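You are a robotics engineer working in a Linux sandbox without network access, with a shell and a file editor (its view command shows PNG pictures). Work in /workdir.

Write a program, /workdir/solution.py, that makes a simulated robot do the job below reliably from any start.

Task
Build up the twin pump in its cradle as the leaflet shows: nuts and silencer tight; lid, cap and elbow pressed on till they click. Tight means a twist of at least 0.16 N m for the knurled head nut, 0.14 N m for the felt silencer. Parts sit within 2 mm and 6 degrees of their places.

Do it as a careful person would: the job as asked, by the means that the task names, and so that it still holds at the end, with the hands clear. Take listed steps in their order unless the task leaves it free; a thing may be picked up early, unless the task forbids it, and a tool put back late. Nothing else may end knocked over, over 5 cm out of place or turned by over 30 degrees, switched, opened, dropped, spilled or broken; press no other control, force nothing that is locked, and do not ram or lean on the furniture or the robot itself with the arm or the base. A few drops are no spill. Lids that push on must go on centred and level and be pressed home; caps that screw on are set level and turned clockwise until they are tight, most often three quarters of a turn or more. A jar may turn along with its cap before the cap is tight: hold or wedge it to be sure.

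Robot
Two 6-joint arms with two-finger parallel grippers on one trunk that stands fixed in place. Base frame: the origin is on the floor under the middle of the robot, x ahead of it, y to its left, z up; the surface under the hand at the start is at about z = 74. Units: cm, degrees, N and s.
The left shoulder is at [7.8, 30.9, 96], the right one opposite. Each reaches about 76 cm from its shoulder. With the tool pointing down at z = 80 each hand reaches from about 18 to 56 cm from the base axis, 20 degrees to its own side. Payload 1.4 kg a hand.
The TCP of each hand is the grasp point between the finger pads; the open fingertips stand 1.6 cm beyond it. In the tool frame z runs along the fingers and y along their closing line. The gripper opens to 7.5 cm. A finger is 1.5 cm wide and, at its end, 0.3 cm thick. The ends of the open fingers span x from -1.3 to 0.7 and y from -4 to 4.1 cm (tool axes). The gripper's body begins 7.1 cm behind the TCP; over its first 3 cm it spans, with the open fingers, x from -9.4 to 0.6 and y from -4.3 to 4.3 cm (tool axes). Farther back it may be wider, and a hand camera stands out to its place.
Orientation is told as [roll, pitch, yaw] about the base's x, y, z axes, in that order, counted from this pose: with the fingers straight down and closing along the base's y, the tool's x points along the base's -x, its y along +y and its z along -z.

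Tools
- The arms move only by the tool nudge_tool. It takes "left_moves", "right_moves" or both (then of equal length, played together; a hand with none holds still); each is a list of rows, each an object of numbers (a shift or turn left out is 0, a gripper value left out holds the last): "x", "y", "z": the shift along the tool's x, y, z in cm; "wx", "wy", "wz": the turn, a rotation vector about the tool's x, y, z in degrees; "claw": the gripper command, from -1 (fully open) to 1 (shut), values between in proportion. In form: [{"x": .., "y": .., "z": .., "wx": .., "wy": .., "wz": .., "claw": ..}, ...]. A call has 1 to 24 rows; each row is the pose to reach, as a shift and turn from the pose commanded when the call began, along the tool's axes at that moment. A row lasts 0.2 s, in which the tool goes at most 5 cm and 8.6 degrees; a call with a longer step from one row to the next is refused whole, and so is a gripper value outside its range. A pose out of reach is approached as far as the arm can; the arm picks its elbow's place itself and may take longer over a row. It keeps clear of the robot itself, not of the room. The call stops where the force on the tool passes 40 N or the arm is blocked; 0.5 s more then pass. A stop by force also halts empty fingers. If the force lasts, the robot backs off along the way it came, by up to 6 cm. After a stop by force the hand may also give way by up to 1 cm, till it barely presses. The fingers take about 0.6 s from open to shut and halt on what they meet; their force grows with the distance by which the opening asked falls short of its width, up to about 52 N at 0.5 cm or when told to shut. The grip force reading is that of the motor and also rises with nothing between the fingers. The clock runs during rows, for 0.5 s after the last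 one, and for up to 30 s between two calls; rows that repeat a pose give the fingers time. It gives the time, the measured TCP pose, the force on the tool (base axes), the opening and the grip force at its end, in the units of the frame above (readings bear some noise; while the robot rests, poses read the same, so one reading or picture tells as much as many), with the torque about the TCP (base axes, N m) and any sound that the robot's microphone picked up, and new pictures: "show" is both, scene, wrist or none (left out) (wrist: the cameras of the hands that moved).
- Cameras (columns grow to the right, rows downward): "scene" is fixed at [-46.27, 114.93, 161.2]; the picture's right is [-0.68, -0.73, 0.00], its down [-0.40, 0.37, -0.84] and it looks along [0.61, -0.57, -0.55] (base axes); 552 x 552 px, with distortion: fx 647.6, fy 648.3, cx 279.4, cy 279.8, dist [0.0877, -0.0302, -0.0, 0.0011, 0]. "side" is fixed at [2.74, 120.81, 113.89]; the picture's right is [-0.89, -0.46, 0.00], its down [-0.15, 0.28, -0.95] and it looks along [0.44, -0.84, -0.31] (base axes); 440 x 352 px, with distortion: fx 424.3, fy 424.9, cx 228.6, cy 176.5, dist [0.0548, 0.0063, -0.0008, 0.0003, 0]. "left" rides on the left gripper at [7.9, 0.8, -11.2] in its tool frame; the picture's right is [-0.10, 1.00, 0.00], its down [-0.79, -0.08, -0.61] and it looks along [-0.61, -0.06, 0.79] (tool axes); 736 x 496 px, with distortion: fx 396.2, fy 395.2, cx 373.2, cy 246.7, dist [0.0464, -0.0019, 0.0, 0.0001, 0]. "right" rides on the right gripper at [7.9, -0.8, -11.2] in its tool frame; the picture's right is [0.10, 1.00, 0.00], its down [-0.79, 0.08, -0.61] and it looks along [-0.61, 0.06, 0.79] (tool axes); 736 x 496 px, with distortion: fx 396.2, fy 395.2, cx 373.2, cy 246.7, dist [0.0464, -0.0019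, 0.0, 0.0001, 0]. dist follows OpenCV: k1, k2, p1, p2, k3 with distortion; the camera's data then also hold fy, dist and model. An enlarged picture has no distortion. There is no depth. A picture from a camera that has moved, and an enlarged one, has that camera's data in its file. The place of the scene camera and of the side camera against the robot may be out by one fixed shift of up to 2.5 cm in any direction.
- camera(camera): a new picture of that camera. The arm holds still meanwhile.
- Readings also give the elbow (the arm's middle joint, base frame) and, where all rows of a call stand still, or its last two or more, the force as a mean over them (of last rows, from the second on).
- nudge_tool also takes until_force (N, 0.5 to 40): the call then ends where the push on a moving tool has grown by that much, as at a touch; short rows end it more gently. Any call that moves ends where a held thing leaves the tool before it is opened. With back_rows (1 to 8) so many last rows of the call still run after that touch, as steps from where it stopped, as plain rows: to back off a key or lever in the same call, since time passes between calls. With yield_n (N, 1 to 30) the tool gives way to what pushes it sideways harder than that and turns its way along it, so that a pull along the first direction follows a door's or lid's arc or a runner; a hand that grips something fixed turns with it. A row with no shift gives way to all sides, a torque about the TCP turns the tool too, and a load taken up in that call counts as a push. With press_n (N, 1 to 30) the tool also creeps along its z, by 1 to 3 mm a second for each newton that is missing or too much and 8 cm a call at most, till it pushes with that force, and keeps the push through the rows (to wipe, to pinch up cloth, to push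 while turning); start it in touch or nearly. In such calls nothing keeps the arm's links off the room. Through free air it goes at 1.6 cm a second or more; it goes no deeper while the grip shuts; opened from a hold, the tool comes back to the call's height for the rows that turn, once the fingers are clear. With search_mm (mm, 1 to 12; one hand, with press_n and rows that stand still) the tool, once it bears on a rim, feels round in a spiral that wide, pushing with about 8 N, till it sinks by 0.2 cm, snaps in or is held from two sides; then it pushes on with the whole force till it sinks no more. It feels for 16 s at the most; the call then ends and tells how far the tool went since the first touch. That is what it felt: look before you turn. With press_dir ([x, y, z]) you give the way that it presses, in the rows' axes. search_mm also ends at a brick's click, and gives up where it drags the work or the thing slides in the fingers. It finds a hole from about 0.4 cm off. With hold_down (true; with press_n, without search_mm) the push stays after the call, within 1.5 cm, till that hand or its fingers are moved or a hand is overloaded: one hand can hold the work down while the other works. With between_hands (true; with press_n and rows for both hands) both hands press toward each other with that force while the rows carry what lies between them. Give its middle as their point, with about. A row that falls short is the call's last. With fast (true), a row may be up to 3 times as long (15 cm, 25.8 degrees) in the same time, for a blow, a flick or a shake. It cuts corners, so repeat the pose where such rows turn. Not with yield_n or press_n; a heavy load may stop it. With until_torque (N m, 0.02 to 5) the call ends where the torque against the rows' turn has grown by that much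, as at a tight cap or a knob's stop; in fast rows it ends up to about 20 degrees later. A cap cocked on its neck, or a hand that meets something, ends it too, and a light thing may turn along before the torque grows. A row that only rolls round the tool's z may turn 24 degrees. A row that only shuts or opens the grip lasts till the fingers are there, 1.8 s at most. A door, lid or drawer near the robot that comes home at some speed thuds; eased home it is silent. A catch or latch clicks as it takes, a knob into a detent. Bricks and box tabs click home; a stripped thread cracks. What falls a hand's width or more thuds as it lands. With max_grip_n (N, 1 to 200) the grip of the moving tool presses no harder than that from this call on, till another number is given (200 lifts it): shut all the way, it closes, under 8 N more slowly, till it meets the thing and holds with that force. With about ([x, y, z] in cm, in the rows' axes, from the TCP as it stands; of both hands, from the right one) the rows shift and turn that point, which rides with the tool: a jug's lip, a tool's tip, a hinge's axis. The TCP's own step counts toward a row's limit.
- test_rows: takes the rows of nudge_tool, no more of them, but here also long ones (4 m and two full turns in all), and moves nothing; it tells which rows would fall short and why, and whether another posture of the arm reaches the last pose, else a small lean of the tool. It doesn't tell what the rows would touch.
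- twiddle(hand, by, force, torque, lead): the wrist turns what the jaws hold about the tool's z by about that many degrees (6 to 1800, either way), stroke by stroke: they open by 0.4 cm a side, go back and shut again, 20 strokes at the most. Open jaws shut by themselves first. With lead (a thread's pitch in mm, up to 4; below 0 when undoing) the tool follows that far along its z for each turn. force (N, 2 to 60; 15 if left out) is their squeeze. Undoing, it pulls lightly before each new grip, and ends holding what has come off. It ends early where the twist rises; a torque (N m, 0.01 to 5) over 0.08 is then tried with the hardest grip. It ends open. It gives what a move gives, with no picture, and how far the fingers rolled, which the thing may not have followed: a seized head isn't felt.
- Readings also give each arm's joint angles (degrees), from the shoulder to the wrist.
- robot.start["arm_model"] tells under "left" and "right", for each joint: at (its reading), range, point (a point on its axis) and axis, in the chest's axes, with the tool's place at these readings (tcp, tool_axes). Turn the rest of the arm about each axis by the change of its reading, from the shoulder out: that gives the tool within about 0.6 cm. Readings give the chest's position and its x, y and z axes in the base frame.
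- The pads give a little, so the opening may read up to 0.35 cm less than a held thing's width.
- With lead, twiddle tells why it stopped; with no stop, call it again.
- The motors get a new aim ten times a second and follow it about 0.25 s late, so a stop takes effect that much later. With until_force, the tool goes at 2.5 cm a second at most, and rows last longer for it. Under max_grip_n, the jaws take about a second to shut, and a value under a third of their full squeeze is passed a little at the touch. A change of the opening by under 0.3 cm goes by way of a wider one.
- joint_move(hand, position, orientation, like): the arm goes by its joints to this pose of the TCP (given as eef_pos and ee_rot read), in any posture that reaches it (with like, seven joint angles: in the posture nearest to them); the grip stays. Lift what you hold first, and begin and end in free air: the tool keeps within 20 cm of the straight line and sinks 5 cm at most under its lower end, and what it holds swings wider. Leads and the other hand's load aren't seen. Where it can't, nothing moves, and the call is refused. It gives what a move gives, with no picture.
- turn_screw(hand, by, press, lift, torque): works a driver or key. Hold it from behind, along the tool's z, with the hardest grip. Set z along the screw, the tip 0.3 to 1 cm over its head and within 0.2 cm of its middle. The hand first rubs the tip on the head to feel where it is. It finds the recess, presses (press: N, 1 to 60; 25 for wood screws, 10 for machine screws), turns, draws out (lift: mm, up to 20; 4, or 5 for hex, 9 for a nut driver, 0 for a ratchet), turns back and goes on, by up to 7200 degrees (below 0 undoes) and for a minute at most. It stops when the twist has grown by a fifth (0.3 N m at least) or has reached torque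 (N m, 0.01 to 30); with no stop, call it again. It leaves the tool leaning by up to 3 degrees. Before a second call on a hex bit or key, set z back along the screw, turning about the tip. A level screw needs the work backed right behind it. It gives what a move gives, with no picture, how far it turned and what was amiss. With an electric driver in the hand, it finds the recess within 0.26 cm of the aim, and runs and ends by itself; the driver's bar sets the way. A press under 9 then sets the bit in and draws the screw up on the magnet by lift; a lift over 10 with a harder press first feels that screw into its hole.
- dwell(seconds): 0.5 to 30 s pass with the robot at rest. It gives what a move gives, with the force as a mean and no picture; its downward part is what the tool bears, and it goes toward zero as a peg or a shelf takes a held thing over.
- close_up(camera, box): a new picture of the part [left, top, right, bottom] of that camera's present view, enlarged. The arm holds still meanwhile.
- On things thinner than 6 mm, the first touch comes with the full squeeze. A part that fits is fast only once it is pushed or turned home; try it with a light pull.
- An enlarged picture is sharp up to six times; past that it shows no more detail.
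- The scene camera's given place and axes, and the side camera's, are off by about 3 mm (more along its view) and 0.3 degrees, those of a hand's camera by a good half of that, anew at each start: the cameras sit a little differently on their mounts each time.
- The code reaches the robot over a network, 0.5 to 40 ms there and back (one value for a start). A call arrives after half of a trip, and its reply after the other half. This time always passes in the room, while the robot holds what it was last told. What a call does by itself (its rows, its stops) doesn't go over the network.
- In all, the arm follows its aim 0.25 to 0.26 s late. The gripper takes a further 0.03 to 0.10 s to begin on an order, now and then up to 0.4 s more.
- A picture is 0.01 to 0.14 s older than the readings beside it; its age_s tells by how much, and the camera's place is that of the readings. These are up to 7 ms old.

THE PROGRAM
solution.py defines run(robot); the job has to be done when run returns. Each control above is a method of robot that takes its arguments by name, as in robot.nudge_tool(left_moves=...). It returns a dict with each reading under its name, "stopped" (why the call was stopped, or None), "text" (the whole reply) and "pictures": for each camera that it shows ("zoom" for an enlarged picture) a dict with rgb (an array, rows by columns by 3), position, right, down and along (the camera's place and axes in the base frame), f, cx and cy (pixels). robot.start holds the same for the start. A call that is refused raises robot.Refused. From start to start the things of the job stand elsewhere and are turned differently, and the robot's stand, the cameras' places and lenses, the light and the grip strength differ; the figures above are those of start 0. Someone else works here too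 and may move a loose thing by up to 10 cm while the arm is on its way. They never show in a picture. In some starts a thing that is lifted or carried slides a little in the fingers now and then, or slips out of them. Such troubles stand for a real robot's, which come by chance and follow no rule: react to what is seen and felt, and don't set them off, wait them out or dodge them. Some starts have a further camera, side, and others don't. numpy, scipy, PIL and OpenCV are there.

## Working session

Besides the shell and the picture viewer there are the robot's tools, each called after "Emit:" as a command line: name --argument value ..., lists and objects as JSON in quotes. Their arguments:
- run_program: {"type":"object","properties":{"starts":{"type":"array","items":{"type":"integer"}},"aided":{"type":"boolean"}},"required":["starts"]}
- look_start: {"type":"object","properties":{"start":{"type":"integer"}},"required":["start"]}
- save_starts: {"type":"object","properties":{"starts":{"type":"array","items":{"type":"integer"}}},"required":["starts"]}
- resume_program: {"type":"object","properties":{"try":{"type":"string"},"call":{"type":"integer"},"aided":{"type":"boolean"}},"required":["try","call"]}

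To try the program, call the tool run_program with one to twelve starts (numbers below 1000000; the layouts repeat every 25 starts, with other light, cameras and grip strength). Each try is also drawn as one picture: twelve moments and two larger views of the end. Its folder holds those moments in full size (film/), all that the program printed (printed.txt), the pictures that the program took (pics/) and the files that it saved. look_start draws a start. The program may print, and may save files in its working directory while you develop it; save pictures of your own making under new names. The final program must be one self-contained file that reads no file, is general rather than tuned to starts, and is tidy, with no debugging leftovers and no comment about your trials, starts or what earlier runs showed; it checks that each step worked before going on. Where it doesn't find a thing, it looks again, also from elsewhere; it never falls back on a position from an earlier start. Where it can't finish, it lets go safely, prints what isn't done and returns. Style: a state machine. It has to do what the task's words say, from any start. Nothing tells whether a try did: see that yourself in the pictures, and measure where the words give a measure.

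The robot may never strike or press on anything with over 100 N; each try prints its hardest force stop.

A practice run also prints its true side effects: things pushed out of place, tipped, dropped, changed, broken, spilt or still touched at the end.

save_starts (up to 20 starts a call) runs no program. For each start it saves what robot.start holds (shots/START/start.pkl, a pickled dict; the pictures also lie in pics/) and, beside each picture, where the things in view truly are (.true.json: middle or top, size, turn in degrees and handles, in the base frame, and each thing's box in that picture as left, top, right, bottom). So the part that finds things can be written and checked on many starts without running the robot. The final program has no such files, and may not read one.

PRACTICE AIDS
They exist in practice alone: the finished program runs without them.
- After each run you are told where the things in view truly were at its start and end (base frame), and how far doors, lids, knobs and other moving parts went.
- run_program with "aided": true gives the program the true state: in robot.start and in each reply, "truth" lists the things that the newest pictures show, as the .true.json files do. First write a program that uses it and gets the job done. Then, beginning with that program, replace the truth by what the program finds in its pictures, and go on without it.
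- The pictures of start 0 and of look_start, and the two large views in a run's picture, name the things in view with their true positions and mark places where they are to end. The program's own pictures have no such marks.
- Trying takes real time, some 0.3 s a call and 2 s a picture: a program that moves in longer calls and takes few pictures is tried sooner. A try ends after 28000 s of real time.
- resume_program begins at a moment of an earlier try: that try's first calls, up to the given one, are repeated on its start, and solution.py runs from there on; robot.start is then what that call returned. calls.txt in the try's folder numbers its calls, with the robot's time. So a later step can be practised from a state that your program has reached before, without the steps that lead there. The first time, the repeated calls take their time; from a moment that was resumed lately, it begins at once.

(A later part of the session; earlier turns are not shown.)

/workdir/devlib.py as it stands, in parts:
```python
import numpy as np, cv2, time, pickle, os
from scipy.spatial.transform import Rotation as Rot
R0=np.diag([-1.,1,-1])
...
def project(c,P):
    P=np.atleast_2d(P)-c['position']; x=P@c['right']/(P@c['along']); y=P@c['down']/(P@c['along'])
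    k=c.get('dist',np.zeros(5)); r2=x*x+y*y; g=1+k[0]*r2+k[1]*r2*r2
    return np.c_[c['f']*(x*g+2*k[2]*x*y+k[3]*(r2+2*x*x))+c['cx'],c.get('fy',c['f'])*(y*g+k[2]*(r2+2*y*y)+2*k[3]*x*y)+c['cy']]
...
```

View /tmp/m.png

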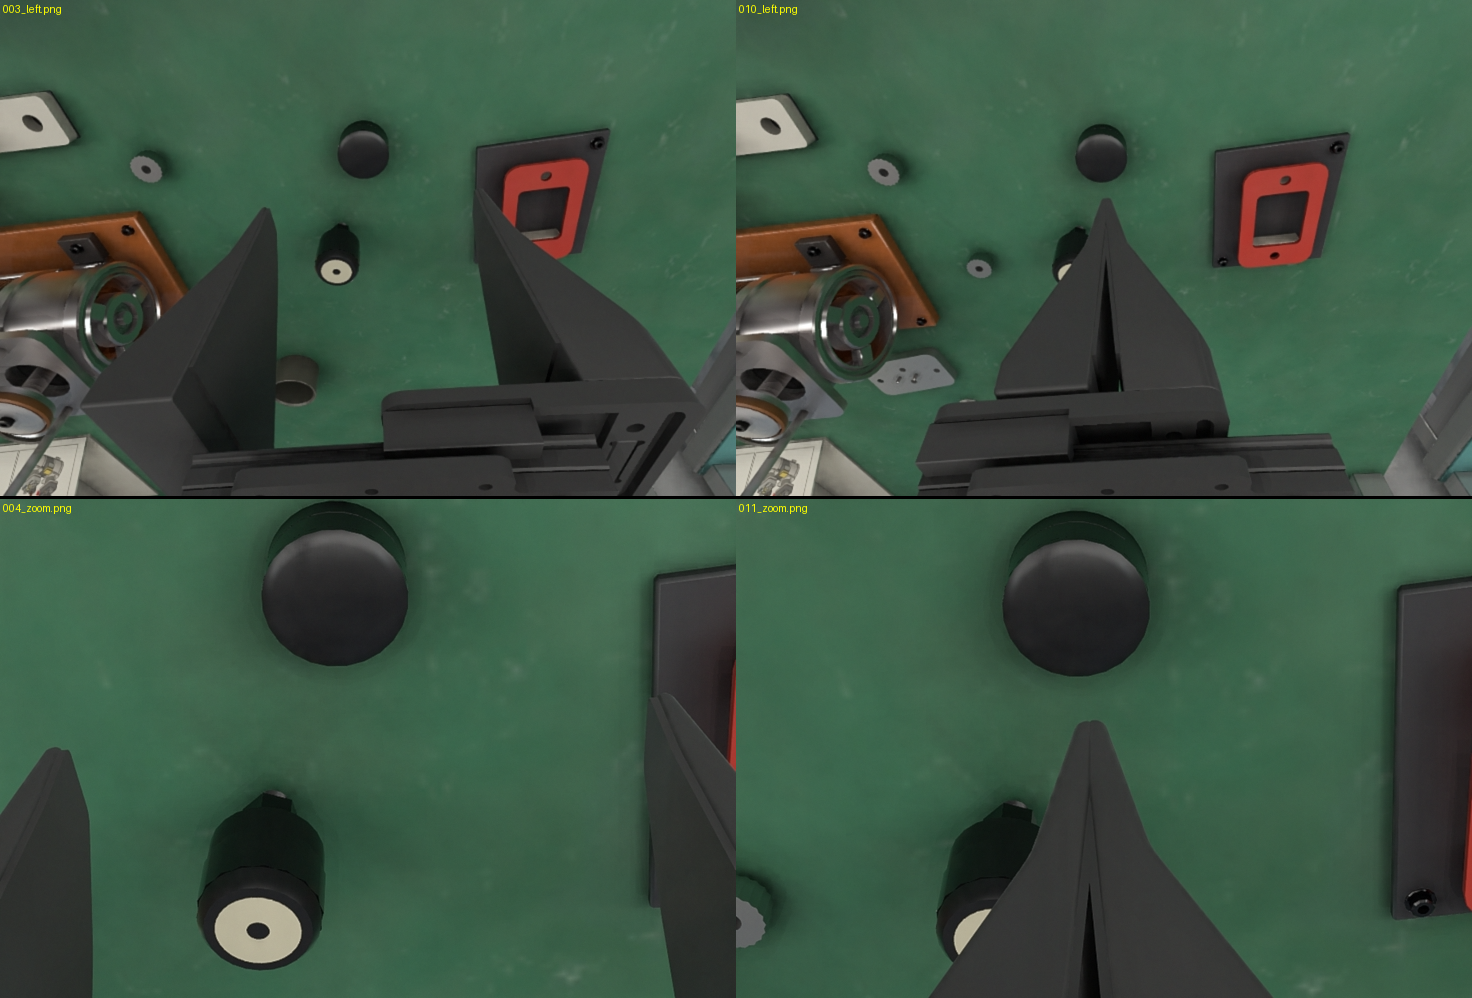

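View /tmp/m2.png

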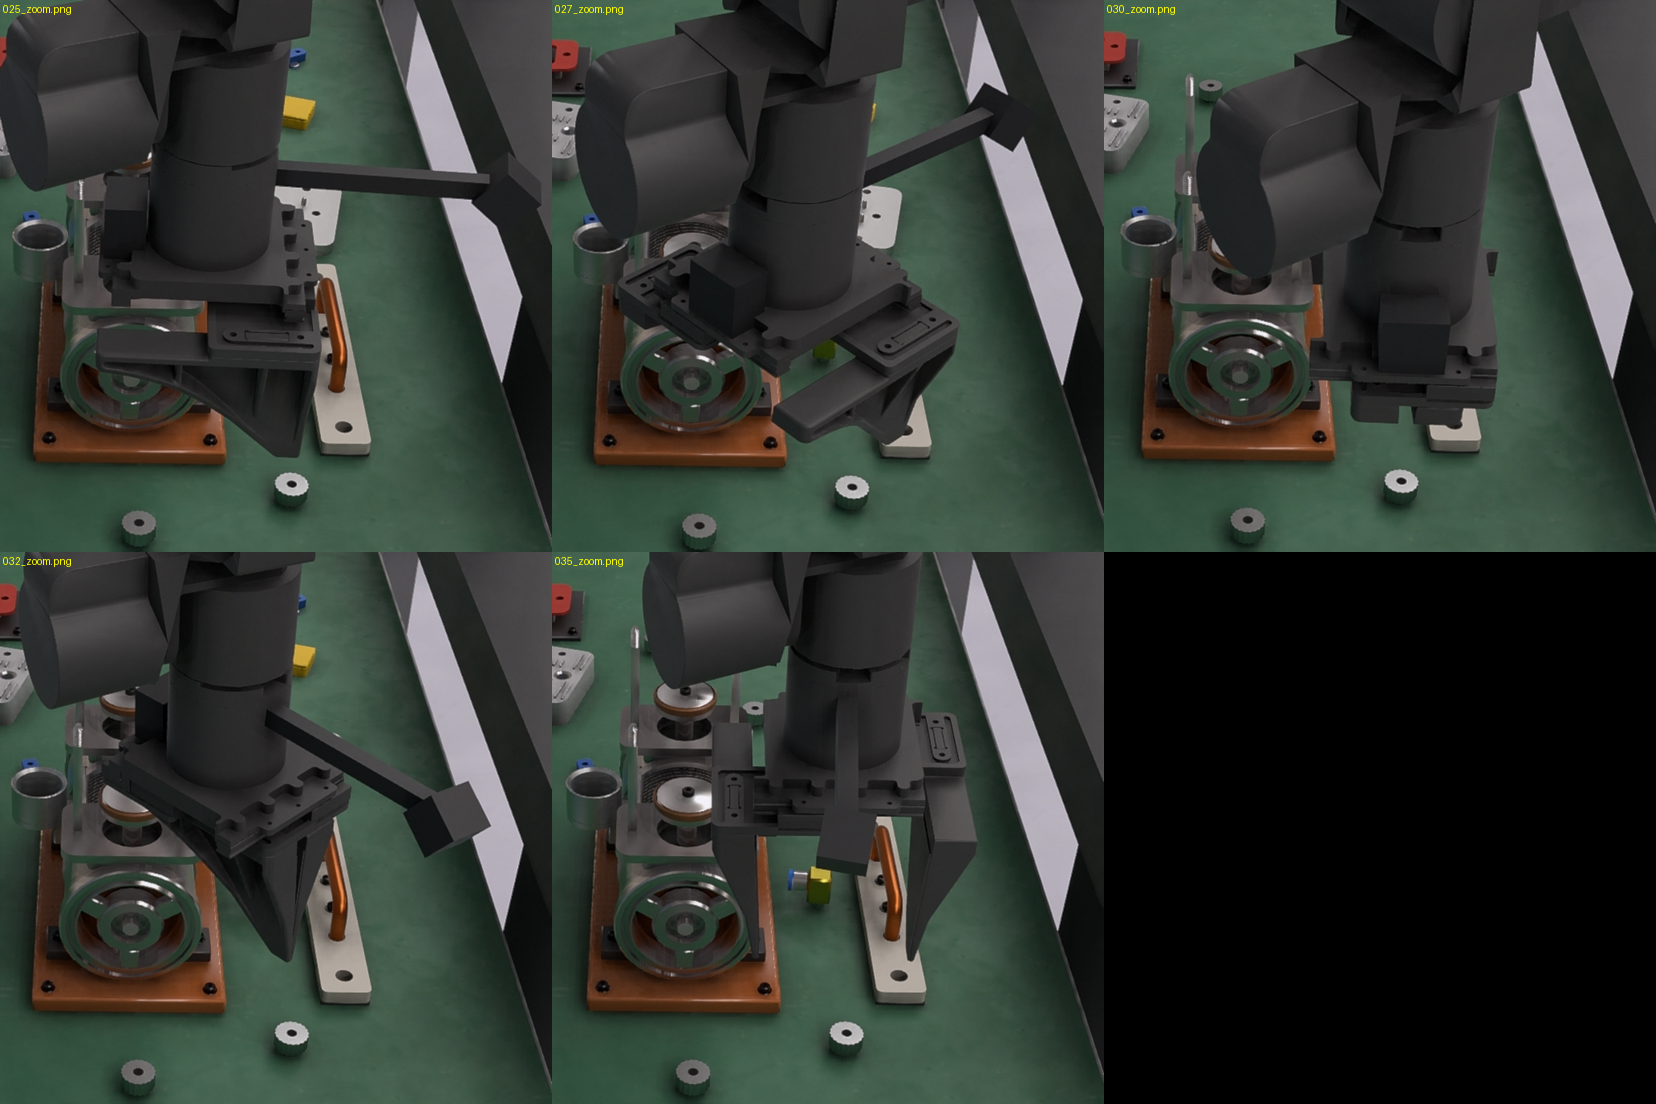

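```bash
cd /workdir; mkdir -p src; cat > src/a_base.py <<'E'
"""Builds up the twin pump in its cradle with a two-armed robot.

Lengths are in cm and angles in degrees. Poses are 4 x 4 matrices.
"""
import itertools

import cv2
import numpy as np
from scipy.spatial.transform import Rotation

cv2.setNumThreads(1)

TABLE = 74.0
UP = np.array([0.0, 0.0, 1.0])


# ---------------------------------------------------------------- geometry

def turn(vector):
    """Rotation matrix of a rotation vector."""
    return cv2.Rodrigues(np.radians(np.asarray(vector, float)))[0]


def turn_of(matrix):
    """Rotation vector of a rotation matrix."""
    return Rotation.from_matrix(matrix[:3, :3]).as_rotvec(degrees=True)


def pose(position=(0, 0, 0), rotation=None, yaw=0.0):
    out = np.eye(4)
    out[:3, :3] = turn([0, 0, yaw]) if rotation is None else rotation
    out[:3, 3] = position
    return out


def inverse(a):
    return pose(-a[:3, :3].T @ a[:3, 3], a[:3, :3].T)


def carry(a, points):
    return np.asarray(points, float) @ a[:3, :3].T + a[:3, 3]


def shifted(a, shift):
    return pose(a[:3, 3] + shift, a[:3, :3])


def step(six):
    """Pose of a small step: three shifts and a rotation vector."""
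    return pose(six[:3], turn(six[3:]))


def step_of(a):
    return np.r_[a[:3, 3], turn_of(a)]


def adjoint(a):
    """Maps a small step in the frame that `a` describes to one in its parent frame."""
    out = np.zeros((6, 6))
    out[:3, :3] = out[3:, 3:] = a[:3, :3]
    out[:3, 3:] = np.radians(np.cross(a[:3, 3], a[:3, :3].T).T)
    return out


def spread(shift, angle):
    """Covariance of a small step."""
    return np.diag(np.r_[np.broadcast_to(shift, 3), np.broadcast_to(angle, 3)].astype(float) ** 2)


def unit(v):
    return v / np.maximum(np.linalg.norm(v, axis=-1, keepdims=True), 1e-9)


def norm(v):
    return float(np.linalg.norm(v))


def wrap(angle, period=360.0):
    return (angle + period / 2) % period - period / 2


def heading(v):
    return float(np.degrees(np.arctan2(v[1], v[0])))


def yaw_of(a):
    return heading([a[0, 0] + a[1, 1], a[1, 0] - a[0, 1]])


def tilt_of(a):
    return float(np.degrees(np.arccos(np.clip(a[2, 2], -1, 1))))


def level_dir(angle):
    return np.array([np.cos(np.radians(angle)), np.sin(np.radians(angle)), 0.0])


E
cat > src/b_vision.py <<'E'
# ---------------------------------------------------------------- shapes and their fit to pictures

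def outline(length, width, radius=0.0, centre=(0, 0), corners=6):
    """Counter-clockwise corner points of a rounded rectangle."""
    points = []
    for quarter, (sx, sy) in enumerate(((1, 1), (-1, 1), (-1, -1), (1, -1))):
        for angle in np.linspace(0, np.pi / 2, corners if radius else 1) + quarter * np.pi / 2:
            points.append([sx * (length / 2 - radius) + radius * np.cos(angle),
                           sy * (width / 2 - radius) + radius * np.sin(angle)])
    return np.array(points) + centre


def circle(radius, centre=(0, 0), corners=48):
    angles = np.arange(corners) * 2 * np.pi / corners
    return radius * np.c_[np.cos(angles), np.sin(angles)] + centre


def at_height(points, z):
    return np.c_[points, np.full(len(points), float(z))]


class Shape:
    """Edges that show in a picture, and convex solids that hide edges."""

    def __init__(self, spacing=0.25):
        self.spacing = spacing
        self.points, self.tangents = np.zeros((0, 3)), np.zeros((0, 3))
        self.posts, self.solids = [], []

    def line(self, corners, closed=False):
        corners = np.array(corners, float)
        if closed:
            corners = np.r_[corners, corners[:1]]
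        run = np.r_[0, np.cumsum(np.linalg.norm(np.diff(corners, axis=0), axis=1))]
        count = max(int(run[-1] / self.spacing + 0.37), 14 if closed else 2)
        marks = (np.arange(count) + 0.5) * run[-1] / count

        def along(s):
            return np.stack([np.interp(s, run, c) for c in corners.T], 1)
        self.points = np.r_[self.points, along(marks)]
        self.tangents = np.r_[self.tangents, unit(along(marks + 0.02) - along(marks - 0.02))]
        return self

    def loop(self, points, z):
        return self.line(at_height(points, z), closed=True)

    def ring(self, radius, z, centre=(0, 0)):
        return self.loop(circle(radius, centre), z)

    def post(self, radius, start, end):
        """A round bar, of which the two flanks show."""
        self.posts.append((radius, np.array(start, float), np.array(end, float)))
        return self

    def solid(self, corners):
        corners = np.array(corners, float)
        planes = np.unique(ConvexHull(corners).equations.round(4), axis=0)
        centre = (corners.min(0) + corners.max(0)) / 2
        self.solids.append((planes, centre, np.linalg.norm(corners - centre, axis=1).max()))
        return self

    def prism(self, points, low, high):
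        return self.solid(np.r_[at_height(points, low), at_height(points, high)])

    def block(self, points, low, high):
        return self.prism(points, low, high).loop(points, low).loop(points, high)

    def column(self, radius, low, high, centre=(0, 0)):
        self.post(radius, (*centre, low), (*centre, high))
        return self.prism(circle(radius, centre, 20), low, high)

    def add(self, other, where=np.eye(4), edges=True):
        rotation, shift = where[:3, :3], where[:3, 3]
        if edges:
            self.points = np.r_[self.points, carry(where, other.points)]
            self.tangents = np.r_[self.tangents, other.tangents @ rotation.T]
            self.posts += [(r, carry(where, a), carry(where, b)) for r, a, b in other.posts]
        for planes, centre, radius in other.solids:
            normals = planes[:, :3] @ rotation.T
            self.solids.append((np.c_[normals, planes[:, 3] - normals @ shift], carry(where, centre), radius))
        return self

    def hides(self, eye, points, grow=-0.03):
        """Tells for each point whether a solid lies between it and the eye."""
        hidden = np.zeros(len(points), bool)
        rays = points - eye
        directions = unit(rays)
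        for planes, centre, radius in self.solids:
            offset = centre - eye
            near = np.flatnonzero(~hidden & (offset @ offset - (directions @ offset) ** 2 < (radius + 0.3) ** 2))
            if not len(near):
                continue
            rate = rays[near] @ planes[:, :3].T
            rate[np.abs(rate) < 1e-9] = 1e-9
            cross = (grow - planes[:, :3] @ eye - planes[:, 3]) / rate
            enter = np.where(rate < 0, cross, 0).max(1)
            leave = np.where(rate > 0, cross, 1).min(1)
            hidden[near] = np.maximum(enter, 0) < np.minimum(leave, 1)
        return hidden

    def edges(self, eye):
        """Points and tangents of all edges as seen from the eye, hidden ones included."""
        points, tangents = [self.points], [self.tangents]
        for radius, start, end in self.posts:
            axis = unit(end - start)
            toward = eye - start - axis * ((eye - start) @ axis)
            ratio = min(radius / max(norm(toward), 1e-6), 1.0)
            toward = unit(toward)
            count = max(int(norm(end - start) / self.spacing + 0.37), 2)
            spine = start + np.outer((np.arange(count) + 0.5) / count, end - start)
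            for side in (-1, 1):
                points.append(spine + radius * (ratio * toward + side * np.sqrt(1 - ratio ** 2) * np.cross(axis, toward)))
                tangents.append(np.tile(axis, (count, 1)))
        return np.concatenate(points), np.concatenate(tangents)

    def depth_inside(self, points):
        """How far each point lies inside the solids; below zero it is outside by at least that much."""
        depth = np.full(len(points), -9.0)
        for planes, _, _ in self.solids:
            depth = np.maximum(depth, -(points @ planes[:, :3].T + planes[:, 3]).max(1))
        return depth


class View:
    """One picture with its lens."""

    BINS = 8

    def __init__(self, picture):
        self.rgb = np.ascontiguousarray(picture["rgb"], np.uint8)
        self.size = np.array(self.rgb.shape[1::-1])
        self.focal = np.array([picture["f"], picture.get("fy", picture["f"])], float)
        self.centre = np.array([picture["cx"], picture["cy"]], float)
        self.dist = np.array(picture.get("dist", np.zeros(5)), float)
        self.stated = pose(picture["position"], Rotation.from_matrix(
            np.c_[picture["right"], picture["down"], picture["along"]]).as_matrix())
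        self._slopes = self._distances = None

    def project(self, points):
        flat = points[..., :2] / np.maximum(points[..., 2:], 0.5)
        r2 = np.minimum((flat ** 2).sum(-1, keepdims=True), 3.0)
        k1, k2, p1, p2, _ = self.dist
        skew = 2 * flat * (flat @ [p2, p1])[..., None] + r2 * [p2, p1]
        return (flat * (1 + k1 * r2 + k2 * r2 * r2) + skew) * self.focal + self.centre

    def rays(self, pixels):
        flat = (np.asarray(pixels, float).reshape(-1, 1, 2) - self.centre) / self.focal
        flat = cv2.undistortPoints(flat, np.eye(3), self.dist)[:, 0]
        return np.c_[flat, np.ones(len(flat))]

    def holds(self, pixels, border=3):
        return ((pixels > border) & (pixels < self.size - 1 - border)).all(-1)

    def slopes(self):
        """Colour gradients along the columns and the rows, scaled so that 1 is a faint edge."""
        if self._slopes is None:
            light = cv2.GaussianBlur(np.sqrt(self.rgb.astype(np.float32) + 12), (0, 0), 0.9)
            mixed = cv2.transform(light, np.array([[.58, .58, .58], [1.2, -1.2, 0], [.6, .6, -1.2]], np.float32))
            gx, gy = (cv2.Sobel(mixed, cv2.CV_32F, *order, scale=0.125) for order in ((1, 0), (0, 1)))
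            grain = np.median(np.linalg.norm(gx[::4, ::4], axis=2))
            scale = 1 / max(0.045, 2.5 * grain)
            self._slopes = gx * scale, gy * scale
        return self._slopes

    def distances(self):
        """For each edge direction, the distance to the nearest edge of that direction, at half size."""
        if self._distances is None:
            gx, gy = self.slopes()
            xx, yy, xy = (gx * gx).sum(2), (gy * gy).sum(2), (gx * gy).sum(2)
            angle = 0.5 * np.arctan2(2 * xy, xx - yy)
            strength = np.sqrt(np.hypot(2 * xy, xx - yy)) * 100
            found = cv2.Canny(*((strength * f(angle)).clip(-3e4, 3e4).astype(np.int16) for f in (np.cos, np.sin)),
                              110, 200, L2gradient=True)
            rows, columns = np.nonzero(found)
            bins = angle[rows, columns] * self.BINS / np.pi
            maps = []
            for k in range(self.BINS):
                free = np.ones((self.size[::-1] + 1) // 2, np.uint8)
                alike = np.abs(wrap(bins - k, self.BINS)) < 0.9
                free[rows[alike] // 2, columns[alike] // 2] = 0
                maps.append(np.minimum(cv2.distanceTransform(free, cv2.DIST_L2, 3) * 2, 255).astype(np.uint8))
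            self._distances = np.array(maps)
        return self._distances

    def peaks(self, pixels, normals, reach, count=4):
        """The nearest strong edges along each normal: their offsets and their weights."""
        offsets = np.arange(-reach, reach + 1, dtype=np.float32)
        grid = (pixels[:, None] + offsets[None, :, None] * normals[:, None]).astype(np.float32)
        tangent = (normals[:, None, ::-1] * [1.5, -1.5]).astype(np.float32)
        gx, gy = (sum(cv2.remap(g, grid + k * tangent, None, cv2.INTER_LINEAR) for k in (-1, 0, 1)) / 3
                  for g in self.slopes())
        nx, ny = normals[:, 0, None, None], normals[:, 1, None, None]
        power = np.sqrt(((gx * nx + gy * ny) ** 2).sum(2))
        aside = np.sqrt(((gy * nx - gx * ny) ** 2).sum(2))
        left, middle, right = power[:, :-2], power[:, 1:-1], power[:, 2:]
        clean = np.maximum(middle - 1.6 * aside[:, 1:-1], 0)
        weight = ((middle > left) & (middle >= right)) * clean ** 2 / (clean ** 2 + 1.5)
        weight *= 0.6 + 0.4 * middle / (middle.max(1, keepdims=True) + 1e-6)
        place = offsets[1:-1] + 0.5 * (right - left) / np.maximum(2 * middle - left - right, 1e-6)
        best = np.argsort(-weight * np.exp(-(offsets[1:-1] / reach) ** 2), axis=1)[:, :count]
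        return np.take_along_axis(place.clip(-reach, reach), best, 1), np.take_along_axis(weight, best, 1)


class Fit:
    """The pose of a shape in a camera's frame, from the edges in one picture.

    `guess` is the expected pose and `doubt` its covariance, as a step in the shape's frame.
    `cover` holds solids, in the camera's frame, that may hide the shape.
    """

    def __init__(self, view, shape, guess, doubt, cover=None):
        self.view, self.shape, self.cover = view, shape, cover
        self.guess, self.doubt = guess, doubt
        self.pose, self.info = guess, np.zeros((6, 6))
        self.score, self.count, self.rank = 0.0, 0, -9.0
        self.measured = np.zeros(6)

    def visible(self, where):
        eye = inverse(where)[:3, 3]
        points, tangents = self.shape.edges(eye)
        seen = carry(where, points)
        keep = np.flatnonzero((seen[:, 2] > 2) & self.view.holds(self.view.project(seen)))
        keep = keep[~self.shape.hides(eye, points[keep])]
        if self.cover is not None:
            keep = keep[~self.cover.hides(np.zeros(3), seen[keep], 0.06)]
        return points[keep], tangents[keep]

    def linearise(self, where, points, tangents):
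        """Pixels of the edge points, their normals, and how the pixels move with a step."""
        seen = carry(where, points)
        pixels = self.view.project(seen)
        by_shift = np.stack([(self.view.project(seen + 0.01 * axis) - pixels) / 0.01 for axis in where[:3, :3].T], 2)
        by_turn = np.radians(np.cross(points[:, None], by_shift))
        normals = unit(np.einsum("nij,nj->ni", by_shift, tangents))[:, ::-1] * [1, -1]
        return pixels, normals, np.concatenate([by_shift, by_turn], 2)

    def search(self, keep=3, tries=1500):
        """Scatters poses over the doubt and returns those that lie best on the picture's edges."""
        points, tangents = self.visible(self.guess)
        if len(points) < 12:
            return []
        random = np.random.default_rng(0)
        some = random.permutation(len(points))[:160]
        points, tangents = points[some], tangents[some]
        _, normals, moves = self.linearise(self.guess, points, tangents)
        root = np.linalg.cholesky(self.doubt)
        _, gains, axes = np.linalg.svd((moves @ root).reshape(-1, 6) / np.sqrt(len(points)), full_matrices=False)
        maps = self.view.distances()
        bins = np.rint(np.arctan2(normals[:, 1], normals[:, 0]) * View.BINS / np.pi).astype(int) % View.BINS
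        draws = np.r_[np.zeros((1, 6)), random.normal(size=(tries, 6)) * 1.2]
        blur = max(gains[0] * 0.5, 4.0)
        while True:
            steps = draws @ axes @ root.T
            moved = points @ Rotation.from_rotvec(steps[:, 3:], degrees=True).as_matrix().transpose(0, 2, 1)
            pixels = self.view.project(carry(self.guess, moved + steps[:, None, :3]))
            cell = (pixels.clip(0, self.view.size - 1) / 2).astype(int)
            miss = np.where(self.view.holds(pixels), maps[bins, cell[..., 1], cell[..., 0]] / blur, 0.8)
            cost = np.minimum(miss, 1).mean(1) + 0.003 * (draws ** 2).sum(1)
            order = np.argsort(cost)
            if blur <= 4.0:
                break
            blur = max(blur * 0.55, 4.0)
            parents = draws[order[:40]]
            jitter = random.normal(size=(tries // 2, 6)) * np.minimum(0.6 * blur / gains, 0.5)
            draws = np.r_[parents, parents[np.arange(tries // 2) % 40] + jitter]
        chosen = []
        for k in order[:200]:
            if len(chosen) < keep and all(norm((draws[k] - draws[j]) * gains) > 5 for j in chosen):
                chosen.append(k)
        return [self.guess @ step(steps[k]) for k in chosen]

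    def refine(self, where, blurs=(4.0, 2.2, 1.2)):
        """Pulls the edges onto the picture from this pose, and keeps the result if it is the best so far."""
        stiffness = np.linalg.inv(self.doubt)
        points, tangents = self.visible(where)
        for blur in blurs:
            if blur == blurs[-1]:
                points, tangents = self.visible(where)
            if len(points) < 12:
                return self
            pixels, normals, moves = self.linearise(where, points, tangents)
            rows = np.einsum("ni,nij->nj", normals, moves)
            places, weights = self.view.peaks(pixels, normals, int(3 * blur + 3))
            offset, change = step_of(inverse(self.guess) @ where), np.zeros(6)
            for _ in range(6):
                miss = places - (rows @ change)[:, None]
                match = weights * np.exp(-0.5 * (miss / blur) ** 2)
                share = match / (match.sum(1, keepdims=True) + 0.15)
                scale = min(1.0, 60 / len(points)) / blur ** 2
                info = scale * rows.T @ (rows * share.sum(1)[:, None])
                pull = scale * rows.T @ (share * places).sum(1)
                change = np.linalg.solve(info + stiffness, pull - stiffness @ offset)
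            where = where @ step(change)
        score = float(np.minimum(match.max(1) / 0.6, 1).mean())
        total = offset + change
        rank = score * len(points) / (len(points) + 15) - 0.003 * total @ stiffness @ total
        if rank > self.rank:
            self.pose, self.info, self.score, self.count, self.rank = where, info, score, len(points), rank
            self.measured = pull + info @ offset
        return self

    def run(self, keep=3, tries=1500):
        self.refine(self.guess)
        for start in self.search(keep, tries) if keep else ():
            self.refine(start)
        return self


E
sed -i 's/^from scipy.spatial.transform import Rotation/from scipy.spatial import ConvexHull\nfrom scipy.spatial.transform import Rotation/' src/a_base.py
cat > /workdir/load.py <<'E'
"""dev: loads src modules into one namespace"""
import glob,os,pickle,sys,time,json
for _f in sorted(glob.glob('/workdir/src/*.py')):
    exec(compile(open(_f).read(),_f,'exec'),globals())
def overlay(fit,where=None,img=None,col=None,scale=1):
    where=fit.pose if where is None else where
    img=cv2.resize(fit.view.rgb,None,fx=scale,fy=scale,interpolation=cv2.INTER_CUBIC) if img is None else img
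    P,T=fit.visible(where)
    if len(P):
        px,n,_=fit.linearise(where,P,T); pl,w=fit.view.peaks(px,n,5); ok=(w*np.exp(-.5*(pl/1.2)**2)).max(1)>0.25
        for p,o in zip(px,ok):
            cv2.circle(img,tuple(int(round(((v+.5)*scale-.5)*8)) for v in p),9,col or ((0,255,255) if o else (255,0,255)),-1,cv2.LINE_AA,3)
    return img
def sheet(imgs,out,cols=2,scale=1.0,labels=None):
    imgs=[cv2.resize(i,None,fx=scale,fy=scale,interpolation=cv2.INTER_AREA) for i in imgs]
    h=max(i.shape[0] for i in imgs); w=max(i.shape[1] for i in imgs)
    W=np.zeros((h*((len(imgs)+cols-1)//cols),w*cols,3),np.uint8)
    for k,i in enumerate(imgs):
        y,x=(k//cols)*h,(k%cols)*w; W[y:y+i.shape[0],x:x+i.shape[1]]=i
        if labels: cv2.putText(W,str(labels[k]),(x+3,y+14),0,.45,(255,255,0),1,cv2.LINE_AA)
    cv2.imwrite(out,W[...,::-1])
np.set_printoptions(precision=2,suppress=True,linewidth=170)
E
cat > protos.py <<'E'
from load import *
D={}
def proto(**dims):
    def deco(f): D[f.__name__]=(f,dims); return f
    return deco
class NS:
    def __init__(s,d): s.__dict__.update(d)
def make(name,dims=None): return D[name][0](NS(dims or D[name][1]))
@proto(cx=6.05,cy=11.0,cz=0.8,dl=8.8,dw=5.8,dr=1.0,dz=10.7,dz0=10.1,hr=1.9,sx=3.4,sr=0.3,tz=18.4,tr=0.17,sz=17.9,pr=2.2,pz=13.2,pr2=2.0,cupx=6.0,cupz=10.1,cupr=1.85,cupi=1.55,cupiz=9.8,cupb=7.2,
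       tx=-4.5,tl=1.05,tw=2.4,tzz=10.35,br=0.24,bz=10.55,bs=0.8,bx=-4.6,bl=3.6,bw=4.0,boxz=9.8,boxb=7.0,kx=5.0,kl=1.9,kw=2.4,kz=1.6,scr=0.45,scz=1.1,scx=5.2,scy=10.0)
def pump(d):
    s=Shape(0.3)
    s.prism(outline(2*d.cx,2*d.cy),0,d.cz).loop(outline(2*d.cx,2*d.cy),d.cz)
    s.solid([[4.3*np.cos(a),y,5.6+4.3*np.sin(a)] for a in np.arange(16)*np.pi/8 for y in (-9.6,9.6)])
    for y in (-6,6):
        o=outline(d.dl,d.dw,d.dr,(0,y)); s.prism(o,d.dz0,d.dz).loop(o,d.dz).ring(d.hr,d.dz,(0,y))
        s.prism(circle(d.pr,(0,y),20),12.3,d.pz).ring(d.pr,d.pz,(0,y)).ring(d.pr2,d.pz,(0,y))
        for x in (-1,1):
            s.column(d.sr,d.dz+.3,d.sz,(x*d.sx,y)).ring(d.tr,d.tz,(x*d.sx,y))
            s.ring(d.scr,d.scz,(x*d.scx,y/6*d.scy))
            s.loop(outline(d.kl,d.kw,0,(x*d.kx,y)),d.kz)
    s.column(d.cupr,d.cupb,d.cupz,(d.cupx,0)).ring(d.cupr,d.cupz,(d.cupx,0))
    o=outline(d.bl,d.bw,0,(d.bx,0)); s.prism(o,d.boxb,d.boxz).loop(o,d.boxz)
    s.loop(outline(d.tl,d.tw,0,(d.tx,0)),d.tzz)
    for k in (-1,0,1): s.ring(d.br,d.bz,(d.tx,k*d.bs))
    return s
def finger_cover(width):
    s=Shape()
    for g in (-1,1):
        pts=[(x,g*(width/2+y),z) for x,y,z in [(.6,0,1.65),(-.5,0,1.65),(.6,.35,1.65),(-.5,.35,1.65),(.7,0,-1),(.7,1.0,-1),(.7,0,-6),(.7,2.6,-6),(-5,0,-6),(-5,2.6,-6)]]
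        s.solid(pts)
    s.prism(outline(10.2,11+width*.4,0,(-4.4,0)),-10,-6)
    return s
def mount(side):
    g=1 if side=='left' else -1
    return pose([7.9,.8*g,-11.3],Rotation.from_matrix(np.array([[-.0985*g,.9951,0],[-.7874,-.078*g,-.6116],[-.6085,-.0608*g,.7912]]).T).as_matrix())
def joint_fit(name,fits,dims,fixed=(),rounds=((3,2),(2,2),(1.3,3)),sig=0.25):
    """refits dims + each fit's pose"""
    dims=dict(dims); keys=[k for k in dims if k not in fixed]; d0=np.array([dims[k] for k in keys])
    for blur,n in rounds:
      for _ in range(n):
        base=make(name,dims); pert=[make(name,{**dims,k:dims[k]+1e-4}) for k in keys]
        H=np.eye(len(keys))/sig**2; g=H@(d0-[dims[k] for k in keys]); back=[]
        for f in fits:
            f.shape=base; eye=inverse(f.pose)[:3,3]; P,T=base.edges(eye); seen=carry(f.pose,P)
            k=(seen[:,2]>2)&f.view.holds(f.view.project(seen))&~base.hides(eye,P)
            if f.cover is not None: k&=~f.cover.hides(np.zeros(3),seen,.06)
            px,n_,mv=f.linearise(f.pose,P[k],T[k]); rows=np.einsum('ni,nij->nj',n_,mv)
            Jd=[]
            for p in pert:
                Q=p.edges(eye)[0]; Jd.append((((Q-P)[k]/1e-4)*rows[:,:3]).sum(1) if len(Q)==len(P) else np.zeros(k.sum()))
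            Jd=np.array(Jd).T
            pl,w=f.view.peaks(px,n_,int(3*blur+3)); m=w*np.exp(-.5*(pl/blur)**2); sh=m/(m.sum(1,keepdims=True)+.15)
            W=sh.sum(1)/blur**2; r=(sh*pl).sum(1)/blur**2; K=np.linalg.inv(f.doubt)
            A=rows.T@(rows*W[:,None])+K; B=rows.T@(Jd*W[:,None]); b=rows.T@r-K@step_of(inverse(f.guess)@f.pose)
            Ai=np.linalg.inv(A); H=H+Jd.T@(Jd*W[:,None])-B.T@Ai@B; g=g+Jd.T@r-B.T@Ai@b; back.append((Ai,B,b))
            f.score=float(np.minimum(m.max(1)/.6,1).mean())
        dx=np.linalg.solve(H,g)*1.3
        for k,v in zip(keys,dx): dims[k]+=v
        for f,(Ai,B,b) in zip(fits,back): f.pose=f.pose@step(Ai@(b-B@dx))
    sd=np.sqrt(np.diag(np.linalg.inv(H)))
    for f in fits: f.shape=make(name,dims)
    print(name,', '.join('%s=%.3f%s'%(k,dims[k],'?' if s>.03 else '') for k,s in zip(keys,sd)))
    return dims
E
cat > /tmp/f1.py <<'E'
from protos import *
fits=[];meta=[]
sh=make('pump')
for s in (1,4,12,17):
    C,log=pickle.load(open(f'runs/007_start{s}/log.pkl','rb'))
    for o in log:
        if 'zoom' not in o.get('pictures',{}): continue
        v=View(o['pictures']['zoom']); W=pose([C[0]-1,C[1],74])
        g=inverse(v.stated)@W; t=time.time()
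        if o['side']=='scene': f=Fit(v,sh,g,spread(1.2,.4))
        else:
            tcp=inverse(g)@inverse(mount(o['side'])); A=adjoint(tcp)
            f=Fit(v,sh,g,A@spread(.7,3)@A.T,Shape().add(finger_cover(7.5),inverse(mount(o['side']))))
        f.run(6,4000); fits.append(f); meta.append((s,o['side'],o.get('q')))
        print(s,o['side'],round(f.score,2),f.count,step_of(inverse(g)@f.pose),round(time.time()-t,2))
        v._distances=None
sheet([overlay(f) for f in fits[20:32]],'/tmp/m.png',3,.8)
pickle.dump([(f.pose,f.score) for f in fits],open('/tmp/poses.pkl','wb'))
E
./py /tmp/f1.py
```

```text
1 scene 0.76 1002 [ 0.35 -1.03  0.55  0.12 -0.03 -0.25] 0.94
1 scene 0.67 553 [ 0.37 -1.06  0.63 -0.12 -0.08 -0.31] 0.73
1 scene 0.74 507 [ 0.28 -1.09  0.44  0.04  0.13 -0.28] 0.62
1 left 0.77 845 [ 0.76 -0.07  0.13 -0.8  -0.58  3.55] 0.8
1 left 0.75 735 [ 0.88 -0.36  0.17 -0.92 -0.6   3.42] 0.8
1 left 0.76 760 [ 0.77  0.31  0.23 -0.43 -1.    3.87] 0.76
1 left 0.74 672 [ 1.07 -0.34  0.41 -1.55 -1.01  2.93] 0.74
1 left 0.77 520 [ 0.29  0.4   0.32 -0.41  0.57  3.5 ] 0.68
1 right 0.8 910 [ 0.91 -0.92  0.06 -1.24  0.69 -1.26] 0.59
1 right 0.77 887 [ 1.11 -1.05 -0.31 -1.5   0.34 -1.52] 0.75
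4 scene 0.46 969 [ 0.79  0.61  0.24 -0.18 -0.1  -0.2 ] 0.68
4 scene 0.43 595 [ 0.65  0.83  0.43 -0.37 -0.1  -0.2 ] 0.63
4 scene 0.61 513 [ 0.78  0.72  0.33 -0.26 -0.32 -0.28] 0.57
4 left 0.78 878 [ 1.41 -0.34  0.3  -0.08 -2.53  0.29] 0.81
4 left 0.76 776 [ 1.59 -0.39  0.34 -0.32 -2.97  0.11] 0.93
4 left 0.78 765 [ 1.67 -0.28  0.36 -0.14 -2.76  0.63] 0.8
4 left 0.75 681 [ 1.51 -0.54  0.75 -0.39 -2.73  0.3 ] 0.68
4 left 0.75 541 [ 0.97 -0.08  0.37 -0.1  -1.11  0.37] 0.68
4 right 0.79 875 [ 0.76  1.89  1.98  1.6  -1.91  1.55] 0.7
4 right 0.79 823 [ 1.55  1.79  1.52  1.76 -3.06  1.27] 0.78
12 scene 0.81 973 [-0.4  -0.6   1.07 -0.1  -0.29  0.04] 0.58
12 scene 0.76 388 [-0.37 -0.53  0.99  0.03 -0.28  0.06] 0.54
12 scene 0.74 494 [-0.36 -0.5   0.91 -0.02 -0.06 -0.01] 0.64
12 left 0.78 829 [ 0.39 -0.42 -0.09 -0.68  0.63  0.1 ] 0.88
12 left 0.77 746 [ 0.44 -0.63 -0.02 -0.8   0.13 -0.12] 0.83
12 left 0.77 757 [ 0.62 -0.1  -0.   -0.76  0.24  0.3 ] 0.77
12 left 0.76 649 [ 0.78 -0.51  0.11 -0.71  0.06 -0.23] 0.72
12 left 0.76 568 [ 0.11 -0.36 -0.14 -0.77  1.6   0.27] 0.75
12 right 0.82 882 [ 0.08  0.06  0.43  0.81  1.67 -0.6 ] 0.75
12 right 0.8 818 [-0.1   0.08  0.38  0.79  2.06 -0.91] 0.79
17 scene 0.63 996 [ 0.08  1.81  1.7  -0.06  0.44 -0.  ] 0.63
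17 scene 0.55 753 [ 0.14  1.89  1.64 -0.01  0.34 -0.07] 0.67
17 scene 0.67 611 [ 0.15  2.06  1.56  0.06  0.46 -0.12] 0.73
17 right 0.79 866 [ 1.13 -0.9   0.35 -2.75 -2.06  4.08] 0.77
17 right 0.77 744 [ 1.22 -0.88  0.37 -2.9  -2.53  3.86] 1.07
17 right 0.78 741 [ 1.61 -0.72  0.51 -2.57 -2.77  4.24] 1.03
17 right 0.77 657 [ 1.43 -1.1   0.77 -3.49 -2.75  3.08] 0.93
17 right 0.81 496 [ 0.78 -0.56  0.62 -2.47 -1.25  4.07] 0.76
17 left 0.81 942 [-1.14  3.11 -2.32  2.99  4.37 -0.28] 0.57
17 left 0.78 881 [-0.08  2.4  -1.22  1.91  3.01 -0.08] 0.78
```

View /tmp/m.png

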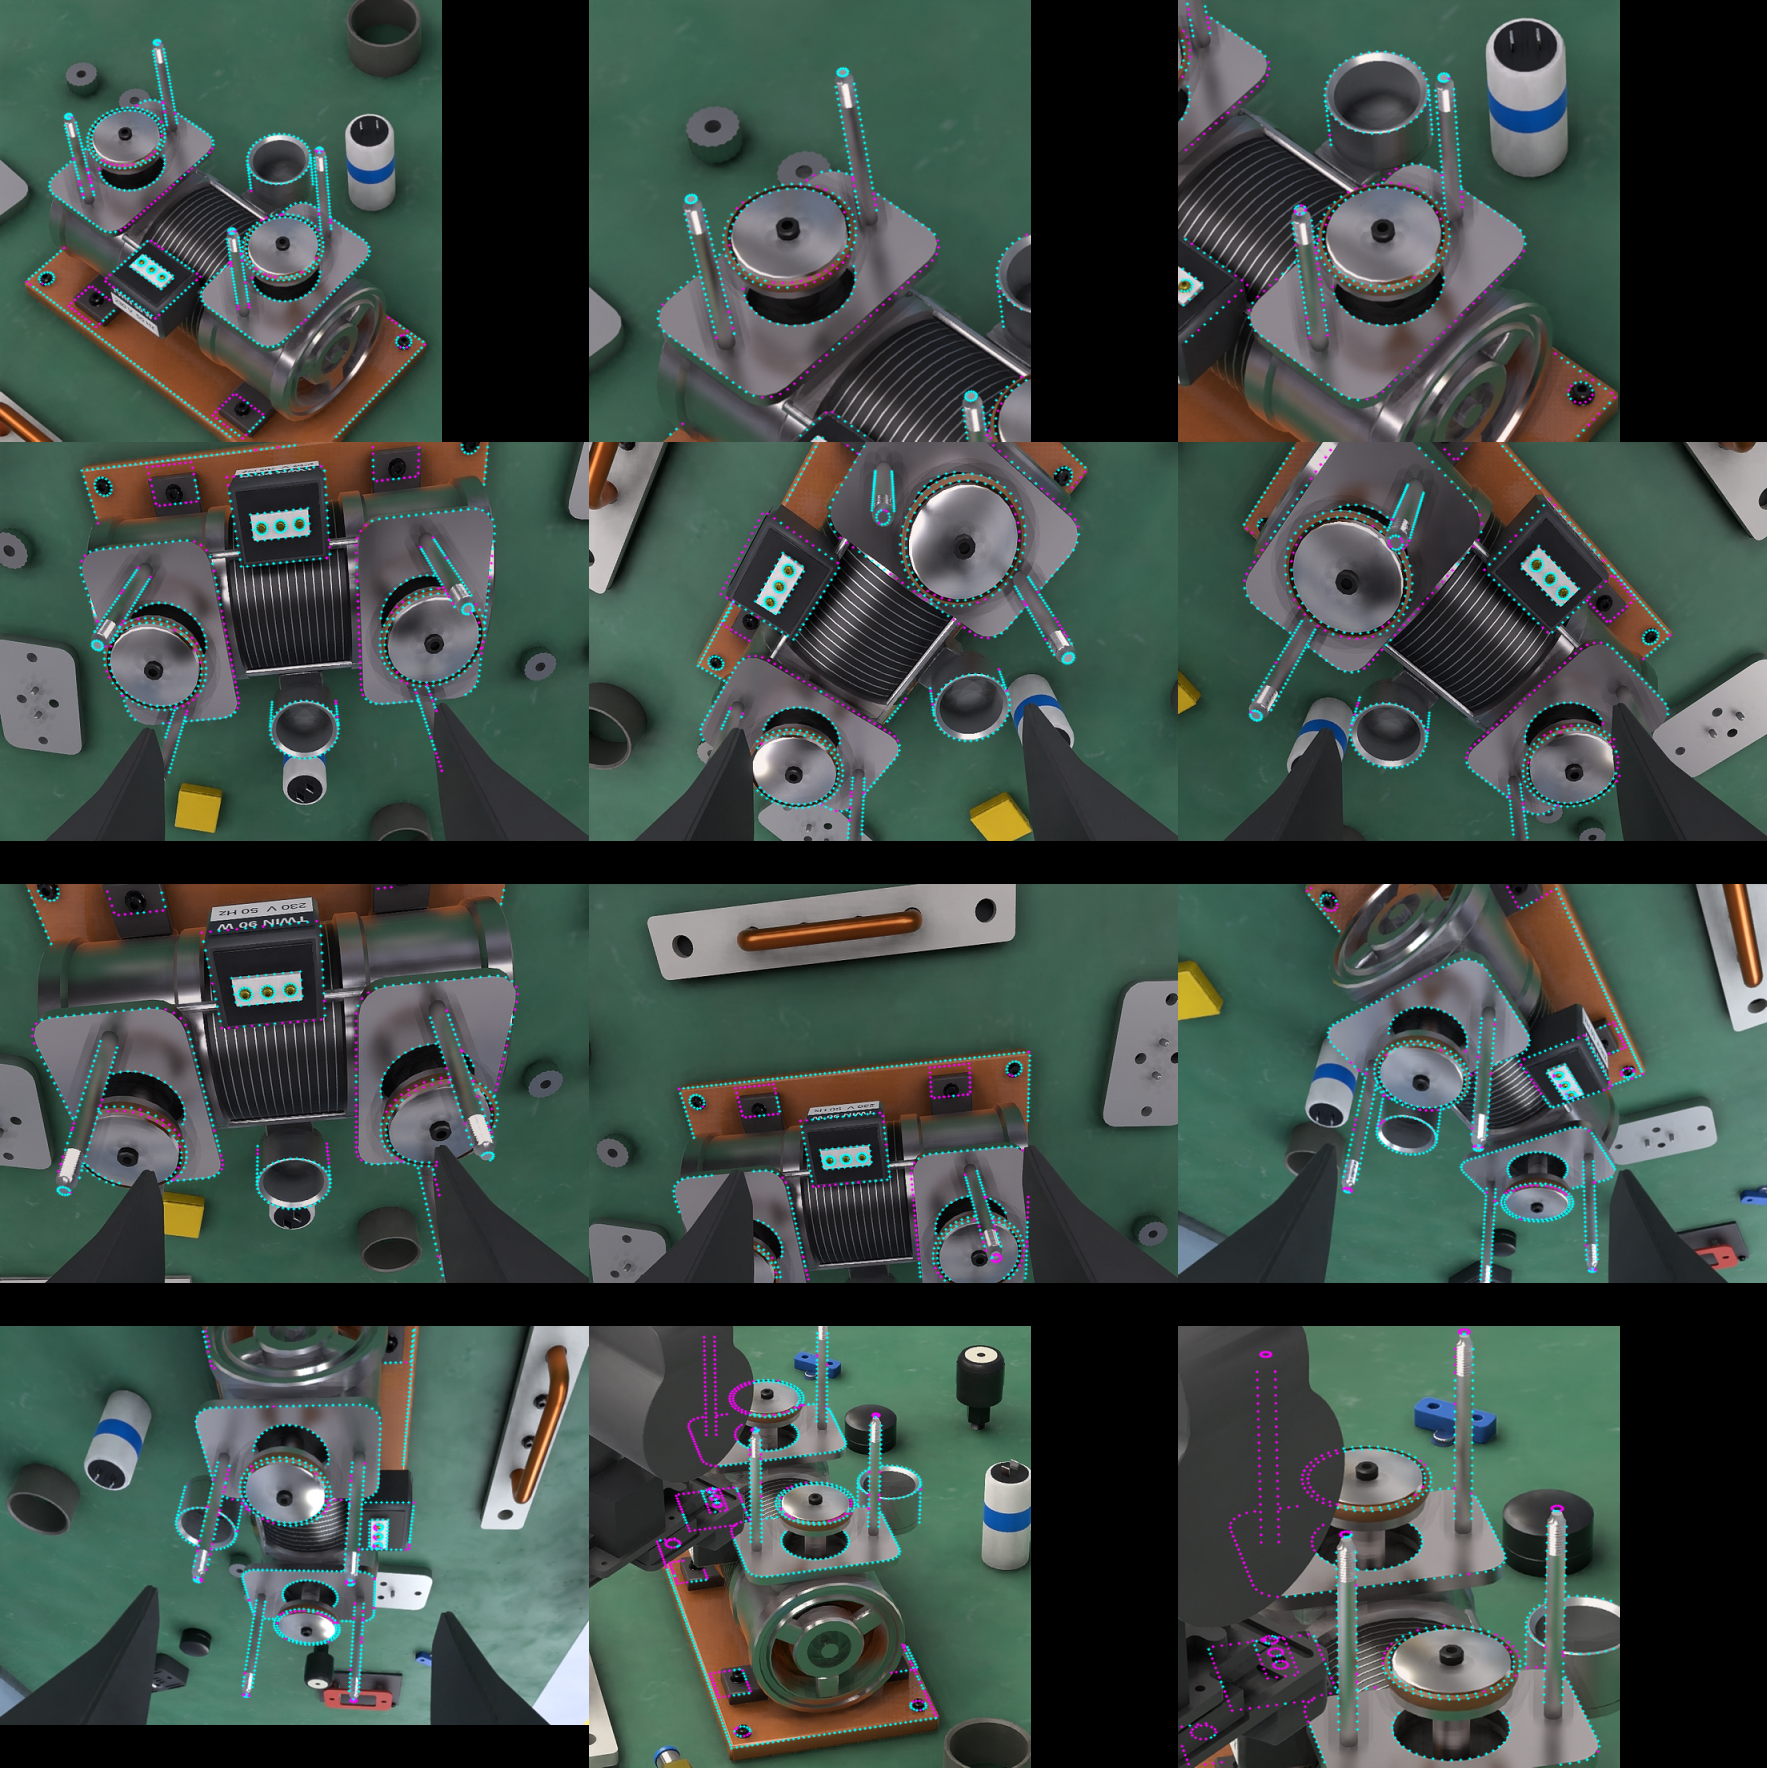

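```bash
cd /workdir; sed -i 's/dw=5.8/dw=5.6/; s/kx=5.0,kl=1.9,kw=2.4,kz=1.6/kx=4.6,kl=2.0,kw=2.4,kz=1.7/' protos.py; cat > /tmp/f2.py <<'E'
from protos import *
fits=[];meta=[]
sh=make('pump'); ps=pickle.load(open('/tmp/poses.pkl','rb')); i=0
for s in (1,4,12,17):
    C,log=pickle.load(open(f'runs/007_start{s}/log.pkl','rb'))
    for o in log:
        if 'zoom' not in o.get('pictures',{}): continue
        v=View(o['pictures']['zoom']); g,sc=ps[i]; i+=1
        if sc<.7: continue
        f=Fit(v,sh,g,spread(1.2,3),None if o['side']=='scene' else Shape().add(finger_cover(7.5),inverse(mount(o['side']))))
        fits.append(f); meta.append((s,o['side'],o.get('q')))
d=joint_fit('pump',fits,D['pump'][1],fixed=('dz','dz0','boxb','cupb','cupi','cupiz','sz'),rounds=((4,3),(2.5,3),(1.3,4)))
print([round(f.score,2) for f in fits])
sheet([overlay(fits[k],scale=1.2) for k in (3,4,6,8)],'/tmp/m.png',2)
E
./py /tmp/f2.py
```

```text
pump cx=6.196, cy=10.989, cz=0.794, dl=8.815, dw=5.617, dr=1.020, hr=1.874, sx=3.398, sr=0.295, tz=18.294, tr=0.165, pr=2.021, pz=13.268, pr2=1.999, cupx=5.990, cupz=10.060, cupr=1.831, tx=-4.504, tl=1.030, tw=2.416, tzz=10.373, br=0.223, bz=10.505, bs=0.800, bx=-4.621, bl=3.315, bw=3.994, boxz=9.880, kx=4.209, kl=2.428, kw=2.584, kz=1.714, scr=0.462, scz=1.008, scx=5.191, scy=9.991
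[0.87, 0.83, 0.88, 0.86, 0.91, 0.89, 0.9, 0.87, 0.88, 0.91, 0.89, 0.92, 0.92, 0.92, 0.89, 0.86, 0.89, 0.91, 0.9, 0.91, 0.89, 0.91, 0.9, 0.91, 0.9, 0.85, 0.9, 0.9, 0.9, 0.92, 0.94, 0.9, 0.87]
```

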